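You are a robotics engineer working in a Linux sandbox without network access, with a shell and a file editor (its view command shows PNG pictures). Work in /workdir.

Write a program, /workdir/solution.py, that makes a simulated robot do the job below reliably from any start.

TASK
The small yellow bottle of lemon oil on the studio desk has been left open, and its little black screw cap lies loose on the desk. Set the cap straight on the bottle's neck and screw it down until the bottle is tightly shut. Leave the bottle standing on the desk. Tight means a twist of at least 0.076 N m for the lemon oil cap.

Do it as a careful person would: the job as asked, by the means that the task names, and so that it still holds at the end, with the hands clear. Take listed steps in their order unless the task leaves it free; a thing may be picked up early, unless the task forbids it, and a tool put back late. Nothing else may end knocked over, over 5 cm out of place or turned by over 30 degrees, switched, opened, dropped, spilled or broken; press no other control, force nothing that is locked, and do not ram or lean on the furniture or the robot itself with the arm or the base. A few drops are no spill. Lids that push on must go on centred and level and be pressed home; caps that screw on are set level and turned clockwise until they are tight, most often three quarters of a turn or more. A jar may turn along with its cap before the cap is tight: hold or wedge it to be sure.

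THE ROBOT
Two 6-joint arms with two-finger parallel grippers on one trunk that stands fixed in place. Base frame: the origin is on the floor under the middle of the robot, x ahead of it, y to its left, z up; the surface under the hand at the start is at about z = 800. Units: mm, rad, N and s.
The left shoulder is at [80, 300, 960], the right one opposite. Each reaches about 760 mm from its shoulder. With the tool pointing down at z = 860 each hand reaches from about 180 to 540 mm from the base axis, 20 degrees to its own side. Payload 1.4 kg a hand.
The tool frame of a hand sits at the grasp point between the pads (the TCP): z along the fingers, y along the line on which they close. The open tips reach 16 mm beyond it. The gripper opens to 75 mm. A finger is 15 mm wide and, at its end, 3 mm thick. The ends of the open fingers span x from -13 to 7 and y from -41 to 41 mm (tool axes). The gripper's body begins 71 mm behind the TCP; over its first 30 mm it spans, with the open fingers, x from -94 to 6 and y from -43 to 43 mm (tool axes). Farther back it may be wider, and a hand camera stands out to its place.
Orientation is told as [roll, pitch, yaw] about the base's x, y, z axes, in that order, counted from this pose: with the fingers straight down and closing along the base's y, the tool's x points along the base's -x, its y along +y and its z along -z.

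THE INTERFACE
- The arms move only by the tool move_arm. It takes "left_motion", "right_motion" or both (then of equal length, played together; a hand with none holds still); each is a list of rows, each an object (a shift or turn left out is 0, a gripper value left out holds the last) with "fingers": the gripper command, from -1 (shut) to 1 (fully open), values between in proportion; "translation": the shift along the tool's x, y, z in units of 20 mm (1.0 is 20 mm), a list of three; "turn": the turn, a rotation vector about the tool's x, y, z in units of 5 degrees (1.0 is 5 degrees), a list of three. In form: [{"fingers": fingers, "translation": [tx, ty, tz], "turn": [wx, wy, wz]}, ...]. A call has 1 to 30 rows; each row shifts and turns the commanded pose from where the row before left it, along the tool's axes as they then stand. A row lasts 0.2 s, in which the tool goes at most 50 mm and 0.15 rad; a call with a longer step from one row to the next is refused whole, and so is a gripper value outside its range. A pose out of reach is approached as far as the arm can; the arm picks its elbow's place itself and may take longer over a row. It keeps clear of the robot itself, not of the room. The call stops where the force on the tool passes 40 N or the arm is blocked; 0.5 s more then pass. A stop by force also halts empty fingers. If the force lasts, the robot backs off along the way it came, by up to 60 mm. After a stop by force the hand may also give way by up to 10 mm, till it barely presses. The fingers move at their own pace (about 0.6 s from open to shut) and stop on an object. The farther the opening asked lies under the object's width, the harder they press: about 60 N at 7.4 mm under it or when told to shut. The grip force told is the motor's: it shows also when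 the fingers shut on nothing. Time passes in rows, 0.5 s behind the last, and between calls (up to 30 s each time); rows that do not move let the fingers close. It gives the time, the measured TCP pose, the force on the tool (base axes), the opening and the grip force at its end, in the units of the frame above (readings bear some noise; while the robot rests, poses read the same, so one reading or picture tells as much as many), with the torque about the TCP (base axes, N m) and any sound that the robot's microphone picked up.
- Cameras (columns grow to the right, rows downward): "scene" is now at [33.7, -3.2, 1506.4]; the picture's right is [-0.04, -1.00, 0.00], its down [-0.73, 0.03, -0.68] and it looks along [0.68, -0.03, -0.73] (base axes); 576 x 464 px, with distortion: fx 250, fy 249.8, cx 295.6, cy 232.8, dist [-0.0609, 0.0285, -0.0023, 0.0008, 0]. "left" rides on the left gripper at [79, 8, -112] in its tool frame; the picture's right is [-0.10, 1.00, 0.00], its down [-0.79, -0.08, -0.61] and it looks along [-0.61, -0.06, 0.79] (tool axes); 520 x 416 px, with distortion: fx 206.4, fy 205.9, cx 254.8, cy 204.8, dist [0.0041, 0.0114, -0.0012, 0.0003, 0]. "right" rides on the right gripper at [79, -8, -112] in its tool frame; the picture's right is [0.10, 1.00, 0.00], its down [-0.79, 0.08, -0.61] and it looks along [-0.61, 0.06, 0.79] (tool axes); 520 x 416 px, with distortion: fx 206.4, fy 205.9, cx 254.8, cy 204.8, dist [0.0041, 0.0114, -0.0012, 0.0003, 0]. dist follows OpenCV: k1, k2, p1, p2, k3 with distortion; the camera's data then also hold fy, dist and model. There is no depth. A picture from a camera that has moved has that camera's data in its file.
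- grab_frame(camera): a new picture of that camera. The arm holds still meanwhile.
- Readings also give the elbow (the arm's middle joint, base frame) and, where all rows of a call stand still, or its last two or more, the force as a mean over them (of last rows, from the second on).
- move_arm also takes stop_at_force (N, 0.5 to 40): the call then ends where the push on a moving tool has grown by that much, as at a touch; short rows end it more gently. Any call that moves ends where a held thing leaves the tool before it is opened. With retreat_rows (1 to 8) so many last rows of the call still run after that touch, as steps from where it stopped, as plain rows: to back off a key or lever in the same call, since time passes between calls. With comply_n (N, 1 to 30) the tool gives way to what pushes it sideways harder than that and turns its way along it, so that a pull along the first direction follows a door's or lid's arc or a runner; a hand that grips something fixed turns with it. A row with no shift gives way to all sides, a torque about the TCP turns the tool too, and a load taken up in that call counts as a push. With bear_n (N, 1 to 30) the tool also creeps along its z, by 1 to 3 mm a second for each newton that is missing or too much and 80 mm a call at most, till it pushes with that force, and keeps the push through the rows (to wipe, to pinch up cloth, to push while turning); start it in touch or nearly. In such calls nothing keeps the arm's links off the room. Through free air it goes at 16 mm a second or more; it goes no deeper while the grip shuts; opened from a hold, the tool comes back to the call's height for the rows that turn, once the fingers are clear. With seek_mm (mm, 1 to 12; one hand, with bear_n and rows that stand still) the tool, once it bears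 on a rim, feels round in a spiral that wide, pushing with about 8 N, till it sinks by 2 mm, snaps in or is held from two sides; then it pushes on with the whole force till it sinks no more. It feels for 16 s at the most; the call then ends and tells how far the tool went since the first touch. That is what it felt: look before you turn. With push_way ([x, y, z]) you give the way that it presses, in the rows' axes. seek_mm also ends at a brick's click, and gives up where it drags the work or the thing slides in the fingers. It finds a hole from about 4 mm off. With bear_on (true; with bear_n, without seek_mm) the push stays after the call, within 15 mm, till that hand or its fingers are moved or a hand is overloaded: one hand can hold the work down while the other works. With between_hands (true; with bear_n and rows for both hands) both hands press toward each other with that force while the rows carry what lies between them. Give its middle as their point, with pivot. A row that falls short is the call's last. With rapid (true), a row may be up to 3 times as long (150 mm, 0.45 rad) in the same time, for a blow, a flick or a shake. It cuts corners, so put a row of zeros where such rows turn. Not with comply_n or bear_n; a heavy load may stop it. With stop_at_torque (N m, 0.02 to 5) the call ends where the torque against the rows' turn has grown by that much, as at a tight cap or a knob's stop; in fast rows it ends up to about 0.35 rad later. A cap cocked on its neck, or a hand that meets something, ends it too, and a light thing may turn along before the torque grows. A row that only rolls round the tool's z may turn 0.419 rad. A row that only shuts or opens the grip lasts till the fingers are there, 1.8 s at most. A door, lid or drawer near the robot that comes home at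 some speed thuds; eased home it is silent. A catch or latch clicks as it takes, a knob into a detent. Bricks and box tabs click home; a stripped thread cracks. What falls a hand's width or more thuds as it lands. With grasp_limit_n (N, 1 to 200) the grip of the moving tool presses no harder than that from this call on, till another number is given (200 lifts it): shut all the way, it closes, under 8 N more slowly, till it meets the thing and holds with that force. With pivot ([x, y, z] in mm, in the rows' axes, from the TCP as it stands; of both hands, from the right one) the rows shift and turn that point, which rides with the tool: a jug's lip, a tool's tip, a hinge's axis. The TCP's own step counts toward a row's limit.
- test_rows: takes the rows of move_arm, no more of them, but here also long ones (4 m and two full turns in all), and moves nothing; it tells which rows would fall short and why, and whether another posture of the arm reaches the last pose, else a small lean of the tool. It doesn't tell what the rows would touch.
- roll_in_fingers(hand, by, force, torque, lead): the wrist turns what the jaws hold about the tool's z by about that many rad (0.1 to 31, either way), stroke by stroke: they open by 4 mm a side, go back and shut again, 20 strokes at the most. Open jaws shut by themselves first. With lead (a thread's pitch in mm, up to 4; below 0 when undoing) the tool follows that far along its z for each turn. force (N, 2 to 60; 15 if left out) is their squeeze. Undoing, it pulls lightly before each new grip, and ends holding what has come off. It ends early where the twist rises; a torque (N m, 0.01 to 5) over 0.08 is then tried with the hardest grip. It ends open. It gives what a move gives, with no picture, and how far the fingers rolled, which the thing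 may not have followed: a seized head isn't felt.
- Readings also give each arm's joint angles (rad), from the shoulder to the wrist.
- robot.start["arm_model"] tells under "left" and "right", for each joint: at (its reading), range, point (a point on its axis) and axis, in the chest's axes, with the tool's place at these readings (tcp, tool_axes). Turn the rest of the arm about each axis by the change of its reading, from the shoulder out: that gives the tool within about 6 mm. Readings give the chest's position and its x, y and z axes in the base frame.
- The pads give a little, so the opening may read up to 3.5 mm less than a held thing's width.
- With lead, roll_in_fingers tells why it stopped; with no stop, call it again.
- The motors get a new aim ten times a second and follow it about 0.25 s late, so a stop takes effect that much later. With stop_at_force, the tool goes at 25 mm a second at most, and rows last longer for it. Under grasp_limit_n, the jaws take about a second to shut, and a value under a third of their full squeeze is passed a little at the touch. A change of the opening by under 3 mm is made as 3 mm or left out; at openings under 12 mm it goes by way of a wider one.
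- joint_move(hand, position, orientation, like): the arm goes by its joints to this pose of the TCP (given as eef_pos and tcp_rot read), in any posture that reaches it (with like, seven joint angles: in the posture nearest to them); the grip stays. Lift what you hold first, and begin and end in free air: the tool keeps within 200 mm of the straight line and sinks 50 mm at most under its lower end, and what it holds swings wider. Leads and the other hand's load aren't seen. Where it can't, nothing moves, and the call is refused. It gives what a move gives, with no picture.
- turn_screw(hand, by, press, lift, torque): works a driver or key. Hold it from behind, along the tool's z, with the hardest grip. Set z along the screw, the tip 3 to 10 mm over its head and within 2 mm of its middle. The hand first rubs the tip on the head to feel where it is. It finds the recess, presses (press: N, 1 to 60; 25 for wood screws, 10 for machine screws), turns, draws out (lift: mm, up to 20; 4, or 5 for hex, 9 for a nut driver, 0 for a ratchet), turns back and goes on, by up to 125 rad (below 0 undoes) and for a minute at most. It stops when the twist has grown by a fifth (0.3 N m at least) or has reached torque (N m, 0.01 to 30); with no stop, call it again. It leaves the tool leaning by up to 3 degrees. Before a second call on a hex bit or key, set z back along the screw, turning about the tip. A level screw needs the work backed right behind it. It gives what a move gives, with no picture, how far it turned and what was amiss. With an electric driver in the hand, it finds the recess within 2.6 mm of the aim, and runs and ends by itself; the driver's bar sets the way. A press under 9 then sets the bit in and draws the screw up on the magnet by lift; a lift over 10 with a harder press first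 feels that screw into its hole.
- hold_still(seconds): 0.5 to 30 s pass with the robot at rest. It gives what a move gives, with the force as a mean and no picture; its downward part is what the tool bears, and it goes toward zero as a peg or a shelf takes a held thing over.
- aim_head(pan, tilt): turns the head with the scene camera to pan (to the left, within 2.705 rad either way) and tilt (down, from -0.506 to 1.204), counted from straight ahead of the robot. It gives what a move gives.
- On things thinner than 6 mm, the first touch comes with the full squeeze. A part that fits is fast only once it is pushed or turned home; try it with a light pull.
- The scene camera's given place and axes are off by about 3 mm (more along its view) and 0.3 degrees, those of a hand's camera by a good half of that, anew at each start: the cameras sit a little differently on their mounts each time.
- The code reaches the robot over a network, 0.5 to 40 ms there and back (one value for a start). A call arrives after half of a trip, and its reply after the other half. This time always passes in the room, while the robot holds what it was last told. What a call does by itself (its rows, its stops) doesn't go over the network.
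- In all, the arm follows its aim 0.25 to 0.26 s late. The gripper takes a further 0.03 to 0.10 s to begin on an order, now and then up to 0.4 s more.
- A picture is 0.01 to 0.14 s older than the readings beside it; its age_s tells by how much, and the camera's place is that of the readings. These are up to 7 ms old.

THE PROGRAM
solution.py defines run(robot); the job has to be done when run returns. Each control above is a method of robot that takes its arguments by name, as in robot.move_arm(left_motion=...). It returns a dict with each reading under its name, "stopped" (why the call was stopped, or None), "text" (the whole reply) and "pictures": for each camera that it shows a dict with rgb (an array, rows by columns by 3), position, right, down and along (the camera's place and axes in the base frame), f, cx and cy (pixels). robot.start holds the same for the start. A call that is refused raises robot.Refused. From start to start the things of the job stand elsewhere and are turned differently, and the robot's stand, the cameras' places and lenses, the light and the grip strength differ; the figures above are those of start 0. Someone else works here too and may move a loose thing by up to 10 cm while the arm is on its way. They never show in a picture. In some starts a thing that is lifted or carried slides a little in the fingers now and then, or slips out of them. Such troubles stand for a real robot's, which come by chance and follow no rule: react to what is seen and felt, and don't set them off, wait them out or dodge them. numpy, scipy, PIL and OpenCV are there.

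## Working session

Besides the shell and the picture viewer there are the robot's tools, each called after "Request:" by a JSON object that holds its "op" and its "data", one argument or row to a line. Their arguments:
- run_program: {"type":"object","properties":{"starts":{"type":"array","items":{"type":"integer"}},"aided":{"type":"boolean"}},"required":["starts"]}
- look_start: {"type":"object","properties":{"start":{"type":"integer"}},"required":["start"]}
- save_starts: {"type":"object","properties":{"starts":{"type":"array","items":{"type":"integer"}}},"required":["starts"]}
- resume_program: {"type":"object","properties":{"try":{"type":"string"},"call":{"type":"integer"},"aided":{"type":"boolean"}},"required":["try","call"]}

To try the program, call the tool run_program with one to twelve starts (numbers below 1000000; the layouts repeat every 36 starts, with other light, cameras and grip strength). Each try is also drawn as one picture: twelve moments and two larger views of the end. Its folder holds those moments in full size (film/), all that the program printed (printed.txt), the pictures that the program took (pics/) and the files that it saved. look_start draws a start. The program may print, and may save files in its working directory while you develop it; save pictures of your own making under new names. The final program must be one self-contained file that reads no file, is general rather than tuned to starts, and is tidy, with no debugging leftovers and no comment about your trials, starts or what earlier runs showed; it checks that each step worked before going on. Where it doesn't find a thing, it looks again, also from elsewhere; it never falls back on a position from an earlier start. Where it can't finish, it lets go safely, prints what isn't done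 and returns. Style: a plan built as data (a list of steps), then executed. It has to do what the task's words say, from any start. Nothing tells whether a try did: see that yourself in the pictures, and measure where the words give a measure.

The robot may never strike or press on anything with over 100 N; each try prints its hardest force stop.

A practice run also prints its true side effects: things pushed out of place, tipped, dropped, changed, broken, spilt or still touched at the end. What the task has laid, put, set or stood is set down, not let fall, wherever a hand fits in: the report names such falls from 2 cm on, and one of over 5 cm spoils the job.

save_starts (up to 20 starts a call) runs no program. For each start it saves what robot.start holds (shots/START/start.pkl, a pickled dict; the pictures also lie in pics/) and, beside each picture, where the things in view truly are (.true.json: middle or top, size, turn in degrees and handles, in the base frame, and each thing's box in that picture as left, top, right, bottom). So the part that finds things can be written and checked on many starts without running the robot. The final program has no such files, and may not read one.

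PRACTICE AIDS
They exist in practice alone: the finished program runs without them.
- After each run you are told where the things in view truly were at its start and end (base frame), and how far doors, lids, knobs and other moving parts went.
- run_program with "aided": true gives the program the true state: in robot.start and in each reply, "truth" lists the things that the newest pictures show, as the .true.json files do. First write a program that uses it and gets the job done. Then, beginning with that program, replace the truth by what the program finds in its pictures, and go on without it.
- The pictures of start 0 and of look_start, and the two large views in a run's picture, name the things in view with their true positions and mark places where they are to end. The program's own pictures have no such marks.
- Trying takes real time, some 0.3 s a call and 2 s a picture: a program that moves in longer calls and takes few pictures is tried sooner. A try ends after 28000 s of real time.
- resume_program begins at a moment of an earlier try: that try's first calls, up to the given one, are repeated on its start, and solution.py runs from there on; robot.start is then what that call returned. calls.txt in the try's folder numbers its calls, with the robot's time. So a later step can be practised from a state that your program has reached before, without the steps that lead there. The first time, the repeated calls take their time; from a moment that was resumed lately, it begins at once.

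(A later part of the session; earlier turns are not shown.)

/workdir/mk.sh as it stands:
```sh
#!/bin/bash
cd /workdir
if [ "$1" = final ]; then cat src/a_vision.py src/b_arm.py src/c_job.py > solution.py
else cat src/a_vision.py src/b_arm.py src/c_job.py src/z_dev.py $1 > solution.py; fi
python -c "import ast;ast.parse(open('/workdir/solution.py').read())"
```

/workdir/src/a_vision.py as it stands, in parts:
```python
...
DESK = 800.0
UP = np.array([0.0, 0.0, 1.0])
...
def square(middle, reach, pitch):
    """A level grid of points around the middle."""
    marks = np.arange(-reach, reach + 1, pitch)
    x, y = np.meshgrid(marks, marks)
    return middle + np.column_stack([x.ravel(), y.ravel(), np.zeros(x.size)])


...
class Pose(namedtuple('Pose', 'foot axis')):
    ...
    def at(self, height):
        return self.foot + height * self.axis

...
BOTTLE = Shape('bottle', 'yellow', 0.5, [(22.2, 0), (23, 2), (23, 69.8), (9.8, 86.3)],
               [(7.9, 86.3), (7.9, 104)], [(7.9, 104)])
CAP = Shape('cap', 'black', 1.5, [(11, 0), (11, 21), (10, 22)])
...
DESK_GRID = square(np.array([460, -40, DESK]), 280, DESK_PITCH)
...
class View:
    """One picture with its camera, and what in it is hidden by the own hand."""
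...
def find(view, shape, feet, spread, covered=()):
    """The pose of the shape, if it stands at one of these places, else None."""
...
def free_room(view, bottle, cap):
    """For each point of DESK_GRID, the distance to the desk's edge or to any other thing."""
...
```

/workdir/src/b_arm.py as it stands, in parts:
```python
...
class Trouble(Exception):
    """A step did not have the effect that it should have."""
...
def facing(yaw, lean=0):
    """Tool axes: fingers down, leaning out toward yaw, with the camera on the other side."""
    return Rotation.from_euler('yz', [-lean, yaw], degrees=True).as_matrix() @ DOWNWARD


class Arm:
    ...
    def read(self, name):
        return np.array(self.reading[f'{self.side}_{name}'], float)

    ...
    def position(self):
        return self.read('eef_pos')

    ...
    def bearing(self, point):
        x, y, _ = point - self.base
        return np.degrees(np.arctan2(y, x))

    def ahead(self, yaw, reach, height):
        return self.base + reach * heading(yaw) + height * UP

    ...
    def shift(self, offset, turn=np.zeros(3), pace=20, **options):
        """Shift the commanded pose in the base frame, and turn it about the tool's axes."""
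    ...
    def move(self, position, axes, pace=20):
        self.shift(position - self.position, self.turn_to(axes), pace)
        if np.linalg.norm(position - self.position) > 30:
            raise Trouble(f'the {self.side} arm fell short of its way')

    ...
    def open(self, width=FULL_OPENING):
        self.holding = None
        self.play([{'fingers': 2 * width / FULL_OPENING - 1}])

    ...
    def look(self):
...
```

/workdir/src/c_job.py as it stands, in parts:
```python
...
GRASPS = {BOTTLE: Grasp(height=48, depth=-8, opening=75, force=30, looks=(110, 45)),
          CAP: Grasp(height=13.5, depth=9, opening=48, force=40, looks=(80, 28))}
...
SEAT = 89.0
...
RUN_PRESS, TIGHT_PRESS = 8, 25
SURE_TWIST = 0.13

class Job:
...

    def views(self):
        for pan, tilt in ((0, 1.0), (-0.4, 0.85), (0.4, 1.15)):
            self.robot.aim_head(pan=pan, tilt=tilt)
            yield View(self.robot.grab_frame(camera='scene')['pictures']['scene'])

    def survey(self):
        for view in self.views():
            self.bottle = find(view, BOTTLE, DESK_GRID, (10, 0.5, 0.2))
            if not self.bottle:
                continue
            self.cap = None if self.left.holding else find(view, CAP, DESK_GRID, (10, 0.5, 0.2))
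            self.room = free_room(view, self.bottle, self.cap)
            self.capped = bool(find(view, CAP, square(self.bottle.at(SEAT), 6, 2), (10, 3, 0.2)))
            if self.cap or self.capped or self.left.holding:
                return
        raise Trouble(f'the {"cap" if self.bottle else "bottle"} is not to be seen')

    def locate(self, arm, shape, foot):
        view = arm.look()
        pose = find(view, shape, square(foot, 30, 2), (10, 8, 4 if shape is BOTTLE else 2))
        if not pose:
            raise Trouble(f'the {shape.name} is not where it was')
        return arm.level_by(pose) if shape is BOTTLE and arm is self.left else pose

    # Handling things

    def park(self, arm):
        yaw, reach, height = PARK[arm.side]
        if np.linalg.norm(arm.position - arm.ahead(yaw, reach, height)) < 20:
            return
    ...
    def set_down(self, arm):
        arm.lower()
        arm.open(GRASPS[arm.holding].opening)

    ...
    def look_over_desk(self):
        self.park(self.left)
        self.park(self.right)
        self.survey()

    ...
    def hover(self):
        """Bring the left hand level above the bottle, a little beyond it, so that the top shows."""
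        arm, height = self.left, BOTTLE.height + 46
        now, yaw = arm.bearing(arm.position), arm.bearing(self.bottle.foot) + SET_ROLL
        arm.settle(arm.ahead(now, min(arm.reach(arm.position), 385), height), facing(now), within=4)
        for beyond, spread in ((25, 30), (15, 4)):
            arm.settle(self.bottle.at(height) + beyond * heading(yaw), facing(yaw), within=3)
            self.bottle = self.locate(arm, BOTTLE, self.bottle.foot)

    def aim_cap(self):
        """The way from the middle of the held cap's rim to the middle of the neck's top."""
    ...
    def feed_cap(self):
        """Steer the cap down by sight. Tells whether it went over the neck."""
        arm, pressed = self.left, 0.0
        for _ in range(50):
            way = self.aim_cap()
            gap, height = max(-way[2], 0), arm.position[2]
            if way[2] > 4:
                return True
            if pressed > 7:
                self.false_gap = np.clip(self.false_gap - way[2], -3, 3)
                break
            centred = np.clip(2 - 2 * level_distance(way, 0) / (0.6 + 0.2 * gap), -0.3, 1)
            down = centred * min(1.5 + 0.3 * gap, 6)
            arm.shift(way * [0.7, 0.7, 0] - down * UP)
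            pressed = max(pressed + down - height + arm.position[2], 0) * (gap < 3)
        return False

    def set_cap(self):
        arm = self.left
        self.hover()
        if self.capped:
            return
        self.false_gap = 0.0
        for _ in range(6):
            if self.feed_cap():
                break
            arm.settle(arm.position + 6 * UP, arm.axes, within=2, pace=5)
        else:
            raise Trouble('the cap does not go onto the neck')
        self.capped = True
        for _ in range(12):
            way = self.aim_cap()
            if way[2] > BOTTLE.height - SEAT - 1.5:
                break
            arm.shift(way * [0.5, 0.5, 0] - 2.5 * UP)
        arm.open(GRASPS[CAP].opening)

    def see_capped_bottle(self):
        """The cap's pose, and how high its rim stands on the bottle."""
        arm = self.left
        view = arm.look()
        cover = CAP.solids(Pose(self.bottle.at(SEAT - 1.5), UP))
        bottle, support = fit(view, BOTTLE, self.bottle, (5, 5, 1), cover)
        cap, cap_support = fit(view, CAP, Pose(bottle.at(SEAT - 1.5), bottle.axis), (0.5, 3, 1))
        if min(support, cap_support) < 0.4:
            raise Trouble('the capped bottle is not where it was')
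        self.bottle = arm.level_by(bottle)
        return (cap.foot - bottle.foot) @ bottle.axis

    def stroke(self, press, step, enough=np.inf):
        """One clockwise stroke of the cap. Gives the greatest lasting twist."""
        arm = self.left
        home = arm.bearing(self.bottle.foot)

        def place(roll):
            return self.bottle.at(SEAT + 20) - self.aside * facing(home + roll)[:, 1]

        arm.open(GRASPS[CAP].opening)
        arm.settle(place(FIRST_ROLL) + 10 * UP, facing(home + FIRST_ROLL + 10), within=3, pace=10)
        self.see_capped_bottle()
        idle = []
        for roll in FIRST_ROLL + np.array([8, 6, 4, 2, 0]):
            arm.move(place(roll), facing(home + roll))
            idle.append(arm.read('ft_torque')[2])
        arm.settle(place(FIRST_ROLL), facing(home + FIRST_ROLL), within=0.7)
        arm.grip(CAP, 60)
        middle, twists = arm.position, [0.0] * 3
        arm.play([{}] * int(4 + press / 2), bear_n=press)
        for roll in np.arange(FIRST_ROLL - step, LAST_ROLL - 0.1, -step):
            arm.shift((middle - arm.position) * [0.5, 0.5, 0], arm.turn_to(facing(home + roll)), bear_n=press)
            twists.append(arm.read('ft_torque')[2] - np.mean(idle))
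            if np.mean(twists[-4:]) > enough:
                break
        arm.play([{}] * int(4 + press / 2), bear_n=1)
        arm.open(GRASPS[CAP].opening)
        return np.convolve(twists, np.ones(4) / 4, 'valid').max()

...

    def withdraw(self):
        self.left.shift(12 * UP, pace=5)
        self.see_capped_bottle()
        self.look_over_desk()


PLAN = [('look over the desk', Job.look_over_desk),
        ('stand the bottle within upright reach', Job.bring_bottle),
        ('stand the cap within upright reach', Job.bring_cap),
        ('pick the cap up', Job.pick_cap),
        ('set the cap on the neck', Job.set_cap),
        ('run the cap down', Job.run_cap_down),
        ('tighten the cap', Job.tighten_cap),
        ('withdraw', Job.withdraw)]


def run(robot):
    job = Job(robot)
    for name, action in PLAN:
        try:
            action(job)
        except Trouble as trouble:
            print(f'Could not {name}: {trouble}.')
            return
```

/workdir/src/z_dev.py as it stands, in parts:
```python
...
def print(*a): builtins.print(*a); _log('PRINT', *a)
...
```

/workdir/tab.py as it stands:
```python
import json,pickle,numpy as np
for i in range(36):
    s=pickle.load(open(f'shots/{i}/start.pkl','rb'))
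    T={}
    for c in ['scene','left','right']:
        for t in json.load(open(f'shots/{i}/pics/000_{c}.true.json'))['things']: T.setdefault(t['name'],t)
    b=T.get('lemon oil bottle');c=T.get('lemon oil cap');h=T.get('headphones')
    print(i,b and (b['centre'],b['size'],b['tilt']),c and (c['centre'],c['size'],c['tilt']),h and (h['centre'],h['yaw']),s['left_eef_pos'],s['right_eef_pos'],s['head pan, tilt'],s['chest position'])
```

```bash
cd /workdir; python - <<'E'
s=open('src/c_job.py').read()
a=s.index('    def views(');b=s.index('    def locate(')
s=s[:a]+'''    def views(self):
        """Pictures of the desk: from the head, and then from either hand."""
        for pan, tilt in ((0, 1.0), (-0.4, 0.85), (0.4, 1.15)):
            self.robot.aim_head(pan=pan, tilt=tilt)
            yield View(self.robot.grab_frame(camera='scene')['pictures']['scene'])
        for arm in (self.left, self.right):
            yaw = arm.bearing(DESK_GRID.mean(0))
            arm.move(arm.ahead(yaw, 280, 170), facing(yaw, 20))
            view = arm.look()
            self.park(arm)
            yield view

    def survey(self):
        self.bottle = self.cap = None
        for view in self.views():
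            if not self.bottle:
                self.bottle = find(view, BOTTLE, DESK_GRID, (10, 0.5, 0.2))
                overview = view
            if not self.bottle:
                continue
            self.capped = bool(find(view, CAP, square(self.bottle.at(SEAT), 8, 2), (10, 3, 0.2)))
            if not (self.capped or self.left.holding):
                self.cap = find(view, CAP, DESK_GRID, (10, 0.5, 0.2))
            if self.cap or self.capped or self.left.holding:
                self.room = free_room(overview, self.bottle, self.cap)
                return
        raise Trouble(f'the {"cap" if self.bottle else "bottle"} is not to be seen')

'''+s[b:]
s=s.replace("""        for beyond, spread in ((25, 30), (15, 4)):
""","""        for beyond in (25, 12):
""")
s=s.replace("""            if way[2] > 4:
                return True""","""            if way[2] > 3.5:
                return True""")
s=s.replace("(0.6 + 0.2 * gap), -0.3, 1)","(0.7 + 0.2 * abs(way[2] + 0.5)), -0.3, 1)")
a=s.index("        self.capped = True\n        for _ in range(12):");b=s.index('    def see_capped_bottle(')
s=s[:a]+'''        self.capped = True
        for _ in range(8):
            way = self.aim_cap()
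            if way[2] > BOTTLE.height - SEAT - 4:
                break
            arm.shift(way * [0.5, 0.5, 0] - 3 * UP)
        arm.open(GRASPS[CAP].opening)

'''+s[b:]
s=s.replace("np.mean(twists[-4:]) > enough","np.mean(twists[-6:]) > enough").replace("np.ones(4) / 4","np.ones(6) / 6").replace("[0.0] * 3","[0.0] * 5")
s=s.replace("SURE_TWIST = 0.13","SURE_TWIST = 0.12")
a=s.index("    def withdraw(")
s=s[:a]+'''    def withdraw(self):
        self.left.shift(12 * UP, pace=5)
        self.see_capped_bottle()
        self.look_over_desk()

    def make_safe(self):
        """Stand what is held low on the desk and let it go; a cap that is held high stays in hand."""
        for arm in (self.left, self.right):
            if not arm.holding or self.capped and arm.holding is CAP:
                arm.open()
            elif arm.position[2] < DESK + BOTTLE.body:
                self.set_down(arm)


PLAN = [('look over the desk', Job.look_over_desk),
        ('stand the bottle within upright reach', Job.bring_bottle),
        ('stand the cap within upright reach', Job.bring_cap),
        ('pick the cap up', Job.pick_cap),
        ('set the cap on the neck', Job.set_cap),
        ('run the cap down', Job.run_cap_down),
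        ('tighten the cap', Job.tighten_cap),
        ('withdraw', Job.withdraw)]


def execute(job, plan):
    """Carry out the steps in their order. Tells whether all of them worked."""
    for name, action in plan:
        try:
            action(job)
        except Trouble as trouble:
            print(f'Could not {name}: {trouble}.')
            return False
    return True


def run(robot):
    job = Job(robot)
    for _ in range(4):
        if execute(job, PLAN):
            print('The bottle is tightly shut.')
            return
        execute(job, [('make safe', Job.make_safe)])
    print('Not done.')
'''
open('src/c_job.py','w').write(s)
E
./mk.sh
cat > rep.sh <<'E'
#!/bin/bash
# rep.sh RUN [pattern]: short log of one run
d=$(ls -d /workdir/runs/$(printf %03d $1)_*); echo $d; grep -E "${2:-PRINT|!|grip|lower|stroke|see_capped|Error|==}" $d/log.txt | cut -c1-${3:-170}; tail -1 $d/calls.txt
E
chmod +x rep.sh; python tab.py 2>/dev/null | head -40
```

```text
0 ([445.0, -210.0, 852.0], [46.0, 46.0, 104.0], 0) ([530.0, -10.0, 811.0], [22.0, 22.0, 22.0], 0) ([521.0, 245.0, 842.0], -70.0) [397.8, 300.9, 885.1] [397.0, -297.4, 884.0] [-0.04, 0.819] [0.0, 0.1, 960.1]
1 ([545.0, -114.0, 852.0], [46.0, 46.0, 104.0], 0) None ([471.0, 245.0, 842.0], -70.0) [308.6, 298.1, 886.7] [398.8, -300.4, 885.7] [-0.138, 0.7] [0.0, 0.1, 960.1]
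2 ([358.0, -119.0, 852.0], [46.0, 46.0, 104.0], 0) None ([421.0, 295.0, 842.0], -70.0) [307.4, 301.9, 885.5] [388.2, -222.3, 884.9] [-0.248, 1.15] [0.0, -0.0, 960.1]
3 ([553.0, -2.0, 852.0], [46.0, 46.0, 104.0], 0) None ([421.0, 295.0, 842.0], -70.0) [306.0, 298.3, 884.4] [387.2, -222.6, 883.0] [0.335, 0.976] [-0.0, 0.2, 960.0]
4 ([504.0, 7.0, 852.0], [46.0, 46.0, 104.0], 0) ([430.0, 40.0, 811.0], [22.0, 22.0, 22.0], 0) ([421.0, 295.0, 842.0], -70.0) [302.2, 302.2, 889.7] [387.7, -221.9, 884.9] [0.197, 1.023] [0.1, 0.0, 960.1]
5 ([401.0, -48.0, 852.0], [46.0, 46.0, 104.0], 0) ([480.0, 40.0, 811.0], [22.0, 22.0, 22.0], 0) ([471.0, 295.0, 842.0], -70.0) [307.9, 298.8, 885.0] [305.7, -300.2, 883.9] [-0.136, 1.049] [0.1, -0.0, 960.0]
6 ([436.0, -10.0, 852.0], [46.0, 46.0, 104.0], 0) ([530.0, 90.0, 811.0], [22.0, 22.0, 22.0], 0) ([521.0, 345.0, 842.0], -70.0) [394.2, 300.8, 889.3] [308.4, -300.3, 884.3] [0.342, 1.157] [-0.2, -0.0, 959.7]
7 ([565.0, -177.0, 852.0], [46.0, 46.0, 104.0], 0) None ([521.0, 295.0, 842.0], -70.0) [398.8, 298.3, 885.7] [306.6, -299.6, 884.3] [-0.316, 0.789] [0.1, 0.0, 959.8]
8 ([407.0, 6.0, 852.0], [46.0, 46.0, 104.0], 0) ([480.0, 40.0, 811.0], [22.0, 22.0, 22.0], 0) ([471.0, 295.0, 842.0], -70.0) [305.8, 298.3, 884.6] [306.0, -300.9, 884.4] [-0.307, 1.03] [0.1, -0.0, 960.0]
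9 ([442.0, -82.0, 852.0], [46.0, 46.0, 104.0], 0) ([480.0, 90.0, 811.0], [22.0, 22.0, 22.0], 0) ([471.0, 345.0, 842.0], -70.0) [305.5, 300.1, 884.6] [306.3, -300.0, 884.3] [0.047, 0.81] [-0.1, 0.1, 960.1]
10 ([496.0, -151.0, 852.0], [46.0, 46.0, 104.0], 0) None ([471.0, 245.0, 842.0], -70.0) [308.1, 300.9, 886.4] [399.0, -299.6, 885.9] [0.007, 1.065] [0.1, 0.0, 960.0]
11 ([587.0, -44.0, 852.0], [46.0, 46.0, 104.0], 0) ([480.0, 40.0, 811.0], [22.0, 22.0, 22.0], 0) ([471.0, 295.0, 842.0], -70.0) [306.8, 299.9, 884.9] [303.6, -300.0, 884.7] [-0.288, 1.08] [0.1, 0.1, 959.9]
12 ([530.0, -104.0, 852.0], [46.0, 46.0, 104.0], 0) ([430.0, 90.0, 811.0], [22.0, 22.0, 22.0], 0) ([421.0, 345.0, 842.0], -70.0) [305.7, 299.5, 885.9] [299.3, -244.7, 884.6] [-0.37, 1.086] [-0.1, -0.0, 960.0]
13 ([408.0, -105.0, 852.0], [46.0, 46.0, 104.0], 0) ([430.0, 40.0, 811.0], [22.0, 22.0, 22.0], 0) ([421.0, 295.0, 842.0], -70.0) [306.7, 300.4, 884.5] [386.0, -223.2, 883.3] [-0.147, 1.201] [0.0, -0.1, 960.0]
14 ([436.0, -47.0, 852.0], [46.0, 46.0, 104.0], 0) ([480.0, 40.0, 811.0], [22.0, 22.0, 22.0], 0) ([471.0, 295.0, 842.0], -70.0) [307.0, 298.0, 885.1] [305.8, -300.1, 884.0] [0.136, 1.023] [-0.2, 0.1, 960.0]
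15 ([536.0, -16.0, 852.0], [46.0, 46.0, 104.0], 0) ([480.0, 40.0, 811.0], [22.0, 22.0, 22.0], 0) ([471.0, 295.0, 842.0], -70.0) [306.5, 300.4, 884.6] [307.2, -299.9, 884.2] [0.339, 0.84] [0.1, 0.0, 960.0]
16 ([398.0, -39.0, 852.0], [46.0, 46.0, 104.0], 0) ([480.0, 40.0, 811.0], [22.0, 22.0, 22.0], 0) ([471.0, 295.0, 842.0], -70.0) [306.6, 300.6, 884.1] [302.8, -300.1, 884.2] [-0.017, 1.138] [-0.1, 0.1, 960.2]
17 ([384.0, -41.0, 852.0], [46.0, 46.0, 104.0], 0) ([480.0, 40.0, 811.0], [22.0, 22.0, 22.0], 0) ([471.0, 295.0, 842.0], -70.0) [305.9, 298.0, 884.6] [303.1, -300.1, 884.4] [0.126, 0.955] [0.1, 0.1, 960.2]
18 ([420.0, -177.0, 852.0], [46.0, 46.0, 104.0], 0) None ([471.0, 245.0, 842.0], -70.0) [308.8, 300.6, 886.4] [398.1, -298.6, 885.4] [-0.288, 1.044] [0.1, -0.0, 960.0]
19 ([484.0, 21.0, 852.0], [46.0, 46.0, 104.0], 0) ([430.0, 40.0, 811.0], [22.0, 22.0, 22.0], 0) ([421.0, 295.0, 842.0], -70.0) [306.3, 297.9, 885.3] [388.4, -221.7, 884.8] [-0.227, 0.887] [0.0, -0.1, 960.1]
20 ([510.0, -173.0, 852.0], [46.0, 46.0, 104.0], 0) ([530.0, 40.0, 811.0], [22.0, 22.0, 22.0], 0) ([521.0, 295.0, 842.0], -70.0) [396.3, 298.6, 887.6] [305.9, -300.3, 884.3] [-0.386, 1.012] [-0.0, -0.1, 960.0]
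21 ([565.0, 72.0, 852.0], [46.0, 46.0, 104.0], 0) ([480.0, 90.0, 811.0], [22.0, 22.0, 22.0], 0) ([471.0, 345.0, 842.0], -70.0) [305.7, 300.7, 885.1] [303.0, -299.8, 884.1] [0.319, 0.918] [-0.1, 0.1, 960.1]
22 ([497.0, -28.0, 852.0], [46.0, 46.0, 104.0], 0) ([430.0, 40.0, 811.0], [22.0, 22.0, 22.0], 0) ([421.0, 295.0, 842.0], -70.0) [306.6, 302.3, 884.3] [388.6, -222.7, 882.6] [-0.321, 1.038] [-0.1, -0.2, 959.9]
23 ([445.0, -8.0, 852.0], [46.0, 46.0, 104.0], 0) ([530.0, 90.0, 811.0], [22.0, 22.0, 22.0], 0) ([521.0, 345.0, 842.0], -70.0) [399.2, 299.7, 886.1] [308.2, -298.7, 884.8] [0.265, 1.155] [0.1, -0.0, 960.0]
24 ([562.0, 17.0, 852.0], [46.0, 46.0, 104.0], 0) ([480.0, 90.0, 811.0], [22.0, 22.0, 22.0], 0) ([471.0, 345.0, 842.0], -70.0) [305.8, 301.9, 884.0] [306.4, -300.1, 884.2] [0.134, 1.059] [0.1, 0.0, 959.9]
25 ([525.0, 20.0, 852.0], [46.0, 46.0, 104.0], 0) ([430.0, 40.0, 811.0], [22.0, 22.0, 22.0], 0) ([421.0, 295.0, 842.0], -70.0) [307.1, 301.5, 885.4] [386.3, -220.8, 885.0] [0.063, 0.77] [0.0, 0.2, 960.1]
26 ([500.0, -15.0, 852.0], [46.0, 46.0, 104.0], 0) ([430.0, 40.0, 811.0], [22.0, 22.0, 22.0], 0) ([421.0, 295.0, 842.0], -70.0) [305.6, 302.2, 888.7] [392.6, -221.5, 888.2] [-0.157, 1.073] [0.1, 0.1, 959.9]
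27 ([487.0, -179.0, 852.0], [46.0, 46.0, 104.0], 0) ([530.0, -10.0, 811.0], [22.0, 22.0, 22.0], 0) ([521.0, 245.0, 842.0], -70.0) [396.9, 300.9, 885.9] [399.1, -299.7, 884.4] [0.134, 0.878] [-0.2, 0.0, 959.9]
28 ([517.0, -76.0, 852.0], [46.0, 46.0, 104.0], 0) ([430.0, 40.0, 811.0], [22.0, 22.0, 22.0], 0) ([421.0, 295.0, 842.0], -70.0) [305.4, 299.9, 887.2] [387.1, -222.5, 883.2] [0.284, 0.939] [0.0, -0.0, 959.9]
29 ([558.0, -14.0, 852.0], [46.0, 46.0, 104.0], 0) ([480.0, 40.0, 811.0], [22.0, 22.0, 22.0], 0) ([471.0, 295.0, 842.0], -70.0) [308.2, 300.2, 884.7] [306.8, -302.3, 884.3] [-0.29, 0.84] [0.0, -0.0, 960.1]
30 ([601.0, -69.0, 852.0], [46.0, 46.0, 104.0], 0) None ([521.0, 295.0, 842.0], -70.0) [398.5, 298.9, 885.7] [306.4, -298.0, 884.3] [-0.262, 0.717] [0.1, 0.1, 960.1]
31 ([439.0, -66.0, 852.0], [46.0, 46.0, 104.0], 0) ([530.0, -10.0, 811.0], [22.0, 22.0, 22.0], 0) ([521.0, 245.0, 842.0], -70.0) [397.2, 301.4, 884.5] [397.7, -303.0, 884.5] [-0.503, 0.908] [-0.0, 0.1, 960.0]
32 ([505.0, -158.0, 852.0], [46.0, 46.0, 104.0], 0) ([480.0, 40.0, 811.0], [22.0, 22.0, 22.0], 0) ([471.0, 295.0, 842.0], -70.0) [305.5, 299.6, 885.1] [307.0, -299.4, 884.3] [-0.246, 0.932] [0.1, 0.2, 960.0]
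33 ([432.0, 7.0, 852.0], [46.0, 46.0, 104.0], 0) ([480.0, 90.0, 811.0], [22.0, 22.0, 22.0], 0) ([471.0, 345.0, 842.0], -70.0) [306.4, 300.0, 884.6] [306.1, -298.3, 884.4] [-0.3, 1.122] [-0.0, -0.0, 959.9]
34 ([404.0, -168.0, 852.0], [46.0, 46.0, 104.0], 0) ([480.0, 40.0, 811.0], [22.0, 22.0, 22.0], 0) ([471.0, 295.0, 842.0], -70.0) [307.0, 297.7, 884.6] [306.0, -299.7, 884.4] [0.154, 0.948] [-0.1, 0.1, 959.9]
35 ([506.0, -184.0, 852.0], [46.0, 46.0, 104.0], 0) ([480.0, 40.0, 811.0], [22.0, 22.0, 22.0], 0) ([471.0, 295.0, 842.0], -70.0) [306.9, 298.6, 885.2] [306.3, -300.2, 884.2] [-0.054, 1.051] [-0.0, 0.1, 960.1]
```

Request:
{"op": "run_program", "data": {
  "starts": [0,21,27,5],
  "aided": true
}}

```text
start 0: the program ran to its end; ended at 297 s after 315 calls; force stops 0; side effects: lemon oil was pushed out of place; picture: runs/025_start0/film.png
truly, at the start (base frame, mm): lemon oil bottle middle [445.0, -210.0, 852.0], turned 68.0 degrees; headphones middle [521.0, 245.0, 842.0], turned -70.0 degrees; headphone lead middle [495.0, 423.0, 808.0]; right arrow key middle [367.0, -191.0, 678.0], slid to -0.0 (shut 0.0, open 2.0); down arrow key middle [367.0, -172.0, 678.0], slid to -0.0 (shut 0.0, open 2.0); microphone boom middle [515.0, -455.0, 1027.0], turned to -0.0 degrees (shut -5.0, open 45.0); left arrow key middle [367.0, -152.0, 678.0], slid to -0.0 (shut 0.0, open 2.0); left control key middle [367.0, 136.0, 678.0], slid to -0.0 (shut 0.0, open 2.0); left alt key middle [367.0, 107.0, 678.0], slid to -0.0 (shut 0.0, open 2.0); right control key middle [367.0, -96.0, 678.0], slid to -0.0 (shut 0.0, open 2.0); function key middle [367.0, 82.0, 678.0], slid to -0.0 (shut 0.0, open 2.0); gate pedal middle [700.0, -295.0, 820.0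], turned -95.0 degrees; right alt key middle [367.0, -66.0, 678.0], slid to -0.0 (shut 0.0, open 2.0); chorus pedal footswitch middle [696.0, -217.0, 847.0], slid to -0.0 (shut 0.0, open 4.0); lemon oil cap middle [530.0, -10.0, 811.0], turned -90.0 degrees; monitor controller mono switch middle [732.0, 255.0, 868.0], turned to -0.0 degrees (shut 0.0, open 38.0)
truly, at the end (base frame, mm): lemon oil bottle middle [414.0, 181.0, 852.0], turned 98.0 degrees; lemon oil cap middle [414.0, 181.0, 897.0], turned 94.0 degrees; headphones middle [530.0, 265.0, 842.0], turned -70.0 degrees; right arrow key middle [367.0, -191.0, 678.0], slid to -0.0 (shut 0.0, open 2.0); down arrow key middle [367.0, -172.0, 678.0], slid to -0.0 (shut 0.0, open 2.0); left arrow key middle [367.0, -152.0, 678.0], slid to -0.0 (shut 0.0, open 2.0); up arrow key middle [387.0, -172.0, 678.0], slid to -0.0 (shut 0.0, open 2.0); headphone lead middle [499.0, 432.0, 808.0]; left control key middle [367.0, 136.0, 678.0], slid to -0.0 (shut 0.0, open 2.0); right control key middle [367.0, -96.0, 678.0], slid to -0.0 (shut 0.0, open 2.0); right shift key middle [391.0, -106.0, 678.0], slid to -0.0 (shut 0.0, open 2.0); left shift key middle [391.0, 135.0, 678.0], slid to -0.0 (shut 0.0, open 2.0); microphone boom middle [515.0, -455.0, 1027.0], turned to -0.0 degrees (shut -5.0, open 45.0); left alt key middle [367.0, 107.0, 678.0], slid to -0.0 (shut 0.0, open 2.0); right alt key middle [367.0, -66.0, 678.0], slid to -0.0 (shut 0.0, open 2.0); z key middle [391.0, 110.0, 678.0], slid to -0.0 (shut 0.0, open 2.0)
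truly, parts that move: right arrow key slides from 0 (shut) to 2 (open) mm: -0 at the start, -0 to -0 on the way, -0 at the end; down arrow key slides from 0 (shut) to 2 (open) mm: -0 at the start, -0 to -0 on the way, -0 at the end; microphone boom turns from -5 (shut) to 45 (open) degrees: -0 at the start, -0 to -0 on the way, -0 at the end; left arrow key slides from 0 (shut) to 2 (open) mm: -0 at the start, -0 to -0 on the way, -0 at the end; left control key slides from 0 (shut) to 2 (open) mm: -0 at the start, -0 to -0 on the way, -0 at the end; left alt key slides from 0 (shut) to 2 (open) mm: -0 at the start, -0 to -0 on the way, -0 at the end; right control key slides from 0 (shut) to 2 (open) mm: -0 at the start, -0 to -0 on the way, -0 at the end; function key slides from 0 (shut) to 2 (open) mm: -0 at the start, -0 to -0 on the way, -0 at the end
The bottle is tightly shut.

start 21: the program ran to its end; ended at 195 s after 185 calls; force stops 0; side effects: lemon oil/cap is still touched; picture: runs/025_start21/film.png
truly, at the start (base frame, mm): lemon oil bottle middle [565.0, 72.0, 852.0], turned 75.0 degrees; headphones middle [471.0, 345.0, 842.0], turned -70.0 degrees; left control key middle [317.0, 236.0, 678.0], slid to -0.0 (shut 0.0, open 2.0); microphone boom middle [465.0, -355.0, 1027.0], turned to -0.0 degrees (shut -5.0, open 45.0); left alt key middle [317.0, 207.0, 678.0], slid to -0.0 (shut 0.0, open 2.0); function key middle [317.0, 182.0, 678.0], slid to -0.0 (shut 0.0, open 2.0); headphone lead middle [445.0, 523.0, 808.0]; space bar middle [317.0, 110.0, 678.0], slid to -0.0 (shut 0.0, open 2.0); lemon oil cap middle [480.0, 90.0, 811.0], turned -90.0 degrees; right arrow key middle [317.0, -91.0, 678.0], slid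 to -0.0 (shut 0.0, open 2.0); down arrow key middle [317.0, -72.0, 678.0], slid to -0.0 (shut 0.0, open 2.0); computer keyboard middle [359.0, 70.0, 667.0], turned -90.0 degrees; left arrow key middle [317.0, -52.0, 678.0], slid to -0.0 (shut 0.0, open 2.0); gate pedal footswitch middle [616.0, -192.0, 847.0], slid to -0.0 (shut 0.0, open 4.0); right alt key middle [317.0, 34.0, 678.0], slid to -0.0 (shut 0.0, open 2.0); right control key middle [317.0, 4.0, 678.0], slid to -0.0 (shut 0.0, open 2.0)
truly, at the end (base frame, mm): lemon oil bottle middle [452.0, 230.0, 852.0], turned 91.0 degrees; lemon oil cap middle [455.0, 243.0, 936.0], turned 7.0 degrees; headphones middle [468.0, 353.0, 842.0], turned -73.0 degrees; microphone boom middle [465.0, -355.0, 1027.0], turned to -0.0 degrees (shut -5.0, open 45.0); monitor controller mono switch middle [682.0, 355.0, 868.0], turned to -0.0 degrees (shut 0.0, open 38.0); mint tin middle [730.0, 270.0, 995.0], turned -80.0 degrees; monitor controller mute switch middle [682.0, 400.0, 868.0], turned to -0.0 degrees (shut 0.0, open 38.0); mint tin lid middle [730.0, 270.0, 1036.0], turned -80.0 degrees; left control key middle [317.0, 236.0, 678.0], slid to -0.0 (shut 0.0, open 2.0); left alt key middle [317.0, 207.0, 678.0], slid to -0.0 (shut 0.0, open 2.0); function key middle [317.0, 182.0, 678.0], slid to -0.0 (shut 0.0, open 2.0); right arrow key middle [317.0, -91.0, 678.0], slid to -0.0 (shut 0.0, open 2.0); headphone lead middle [446.0, 529.0, 808.0]; down arrow key middle [317.0, -72.0, 678.0], slid to -0.0 (shut 0.0, open 2.0); space bar middle [317.0, 110.0, 678.0], slid to -0.0 (shut 0.0, open 2.0); monitor controller source dial middle [685.0, 470.0, 867.0], turned to 0.0 degrees (shut 0.0, open 150.0)
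truly, parts that move: left control key slides from 0 (shut) to 2 (open) mm: -0 at the start, -0 to -0 on the way, -0 at the end; microphone boom turns from -5 (shut) to 45 (open) degrees: -0 at the start, -0 to -0 on the way, -0 at the end; left alt key slides from 0 (shut) to 2 (open) mm: -0 at the start, -0 to -0 on the way, -0 at the end; function key slides from 0 (shut) to 2 (open) mm: -0 at the start, -0 to -0 on the way, -0 at the end; space bar slides from 0 (shut) to 2 (open) mm: -0 at the start, -0 to -0 on the way, -0 at the end; right arrow key slides from 0 (shut) to 2 (open) mm: -0 at the start, -0 to -0 on the way, -0 at the end; down arrow key slides from 0 (shut) to 2 (open) mm: -0 at the start, -0 to -0 on the way, -0 at the end; left arrow key slides from 0 (shut) to 2 (open) mm: -0 at the start, -0 to -0 on the way, -0 at the end
Could not stand the bottle within upright reach: the right arm does not get to its place.
Could not set the cap on the neck: the cap does not sit well in the fingers.
Could not set the cap on the neck: the cap does not sit well in the fingers.
Could not set the cap on the neck: the cap does not sit well in the fingers.
Not done.

start 27: the program ran to its end; ended at 375 s after 402 calls; force stops 0; side effects: lemon oil was pushed out of place; picture: runs/025_start27/film.png
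truly, at the start (base frame, mm): lemon oil bottle middle [487.0, -179.0, 852.0], turned -30.0 degrees; headphones middle [521.0, 245.0, 842.0], turned -70.0 degrees; headphone lead middle [495.0, 423.0, 808.0]; right arrow key middle [367.0, -191.0, 678.0], slid to -0.0 (shut 0.0, open 2.0); microphone boom middle [515.0, -455.0, 1027.0], turned to -0.0 degrees (shut -5.0, open 45.0); down arrow key middle [367.0, -172.0, 678.0], slid to -0.0 (shut 0.0, open 2.0); left arrow key middle [367.0, -152.0, 678.0], slid to -0.0 (shut 0.0, open 2.0); left control key middle [367.0, 136.0, 678.0], slid to -0.0 (shut 0.0, open 2.0); left alt key middle [367.0, 107.0, 678.0], slid to -0.0 (shut 0.0, open 2.0); right control key middle [367.0, -96.0, 678.0], slid to -0.0 (shut 0.0, open 2.0); function key middle [367.0, 82.0, 678.0], slid to -0.0 (shut 0.0, open 2.0); gate pedal middle [700.0, -295.0, 820.0], turned -95.0 degrees; chorus pedal footswitch middle [696.0, -217.0, 847.0], slid to -0.0 (shut 0.0, open 4.0); right alt key middle [367.0, -66.0, 678.0], slid to -0.0 (shut 0.0, open 2.0); lemon oil cap middle [530.0, -10.0, 811.0], turned -90.0 degrees; monitor controller source dial middle [735.0, 370.0, 867.0], turned to 0.0 degrees (shut 0.0, open 150.0)
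truly, at the end (base frame, mm): lemon oil bottle middle [416.0, 187.0, 852.0], turned -8.0 degrees; left arrow key middle [367.0, -152.0, 678.0], slid to -0.0 (shut 0.0, open 2.0); right control key middle [367.0, -96.0, 678.0], slid to -0.0 (shut 0.0, open 2.0); down arrow key middle [367.0, -172.0, 678.0], slid to -0.0 (shut 0.0, open 2.0); right arrow key middle [367.0, -191.0, 678.0], slid to -0.0 (shut 0.0, open 2.0); right alt key middle [367.0, -66.0, 678.0], slid to -0.0 (shut 0.0, open 2.0); up arrow key middle [387.0, -172.0, 678.0], slid to -0.0 (shut 0.0, open 2.0); right shift key middle [391.0, -106.0, 678.0], slid to -0.0 (shut 0.0, open 2.0); slash key middle [391.0, -66.0, 678.0], slid to -0.0 (shut 0.0, open 2.0); full stop key middle [391.0, -46.0, 678.0], slid to -0.0 (shut 0.0, open 2.0); enter key middle [412.0, -113.0, 678.0], slid to -0.0 (shut 0.0, open 2.0); comma key middle [391.0, -27.0, 678.0], slid to -0.0 (shut 0.0, open 2.0); apostrophe key middle [412.0, -80.0, 678.0], slid to -0.0 (shut 0.0, open 2.0); space bar middle [367.0, 10.0, 678.0], slid to -0.0 (shut 0.0, open 2.0); semicolon key middle [412.0, -61.0, 678.0], slid to -0.0 (shut 0.0, open 2.0); m key middle [391.0, -7.0, 678.0], slid to -0.0 (shut 0.0, open 2.0)
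truly, parts that move: right arrow key slides from 0 (shut) to 2 (open) mm: -0 at the start, -0 to -0 on the way, -0 at the end; microphone boom turns from -5 (shut) to 45 (open) degrees: -0 at the start, -0 to -0 on the way, -0 at the end; down arrow key slides from 0 (shut) to 2 (open) mm: -0 at the start, -0 to -0 on the way, -0 at the end; left arrow key slides from 0 (shut) to 2 (open) mm: -0 at the start, -0 to -0 on the way, -0 at the end; left control key slides from 0 (shut) to 2 (open) mm: -0 at the start, -0 to -0 on the way, -0 at the end; left alt key slides from 0 (shut) to 2 (open) mm: -0 at the start, -0 to -0 on the way, -0 at the end; right control key slides from 0 (shut) to 2 (open) mm: -0 at the start, -0 to -0 on the way, -0 at the end; function key slides from 0 (shut) to 2 (open) mm: -0 at the start, -0 to -0 on the way, -0 at the end
Could not withdraw: the cap is not to be seen.
Could not pick the cap up: the cap is not where it was.
Could not look over the desk: the cap is not to be seen.
Could not stand the cap within upright reach: the cap is not where it was.
Not done.

start 5: the program ran to its end; ended at 616 s after 631 calls; force stops 0; side effects: lemon oil tipped; lemon oil on the floor; lemon oil/cap on the floor; lemon oil was pushed out of place; picture: runs/025_start5/film.png
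truly, at the start (base frame, mm): lemon oil bottle middle [401.0, -48.0, 852.0], turned 168.0 degrees; headphones middle [471.0, 295.0, 842.0], turned -70.0 degrees; headphone lead middle [445.0, 473.0, 808.0]; left control key middle [317.0, 186.0, 678.0], slid to -0.0 (shut 0.0, open 2.0); microphone boom middle [465.0, -405.0, 1027.0], turned to -0.0 degrees (shut -5.0, open 45.0); left alt key middle [317.0, 157.0, 678.0], slid to -0.0 (shut 0.0, open 2.0); right arrow key middle [317.0, -141.0, 678.0], slid to -0.0 (shut 0.0, open 2.0); function key middle [317.0, 132.0, 678.0], slid to -0.0 (shut 0.0, open 2.0); down arrow key middle [317.0, -122.0, 678.0], slid to -0.0 (shut 0.0, open 2.0); left arrow key middle [317.0, -102.0, 678.0], slid to -0.0 (shut 0.0, open 2.0); space bar middle [317.0, 60.0, 678.0], slid to -0.0 (shut 0.0, open 2.0); gate pedal footswitch middle [616.0, -242.0, 847.0], slid to -0.0 (shut 0.0, open 4.0); lemon oil cap middle [480.0, 40.0, 811.0], turned -90.0 degrees; right control key middle [317.0, -46.0, 678.0], slid to -0.0 (shut 0.0, open 2.0); right alt key middle [317.0, -16.0, 678.0], slid to -0.0 (shut 0.0, open 2.0); gate pedal middle [650.0, -245.0, 820.0], turned -95.0 degrees
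truly, at the end (base frame, mm): chorus pedal footswitch middle [646.0, -167.0, 847.0], slid to -0.0 (shut 0.0, open 4.0); gate pedal footswitch middle [616.0, -242.0, 847.0], slid to -0.0 (shut 0.0, open 4.0); pick box lid middle [670.0, -85.0, 849.0], turned -78.0 degrees; gate pedal level knob middle [685.0, -233.0, 848.0], turned to 108.0 degrees (shut 0.0, open 270.0); chorus pedal level knob middle [713.0, -148.0, 848.0], turned to 108.0 degrees (shut 0.0, open 270.0); chorus pedal middle [680.0, -165.0, 820.0], turned -86.0 degrees; chorus pedal depth knob middle [715.0, -178.0, 848.0], turned to 108.0 degrees (shut 0.0, open 270.0); gate pedal middle [650.0, -245.0, 820.0], turned -95.0 degrees; gate pedal depth knob middle [683.0, -263.0, 848.0], turned to 108.0 degrees (shut 0.0, open 270.0); pick box middle [670.0, -85.0, 823.0], turned -78.0 degrees; preamp power switch middle [682.0, -340.0, 911.0], turned to 38.0 degrees (shut 0.0, open 38.0); headphones middle [471.0, 295.0, 842.0], turned -70.0 degrees; compressor power switch middle [682.0, -340.0, 835.0], turned to -0.0 degrees (shut 0.0, open 38.0); compressor threshold knob middle [686.0, -400.0, 838.0], turned to 0.0 degrees (shut 0.0, open 270.0); capo jaw middle [755.0, -395.0, 967.0], turned to -0.0 degrees (shut 0.0, open 28.0); headphones middle [779.0, 50.0, 842.0], turned -90.0 degrees
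truly, parts that move: left control key slides from 0 (shut) to 2 (open) mm: -0 at the start, -0 to -0 on the way, -0 at the end; microphone boom turns from -5 (shut) to 45 (open) degrees: -0 at the start, -0 to -0 on the way, -0 at the end; left alt key slides from 0 (shut) to 2 (open) mm: -0 at the start, -0 to -0 on the way, -0 at the end; right arrow key slides from 0 (shut) to 2 (open) mm: -0 at the start, -0 to -0 on the way, -0 at the end; function key slides from 0 (shut) to 2 (open) mm: -0 at the start, -0 to -0 on the way, -0 at the end; down arrow key slides from 0 (shut) to 2 (open) mm: -0 at the start, -0 to -0 on the way, -0 at the end; left arrow key slides from 0 (shut) to 2 (open) mm: -0 at the start, -0 to -0 on the way, -0 at the end; space bar slides from 0 (shut) to 2 (open) mm: -0 at the start, -0 to -0 on the way, -0 at the end
Could not withdraw: the capped bottle is not where it was.
Could not tighten the cap: the capped bottle is not where it was.
Could not tighten the cap: the capped bottle is not where it was.
Could not stand the bottle within upright reach: the bottle is not where it was.
Not done.
```

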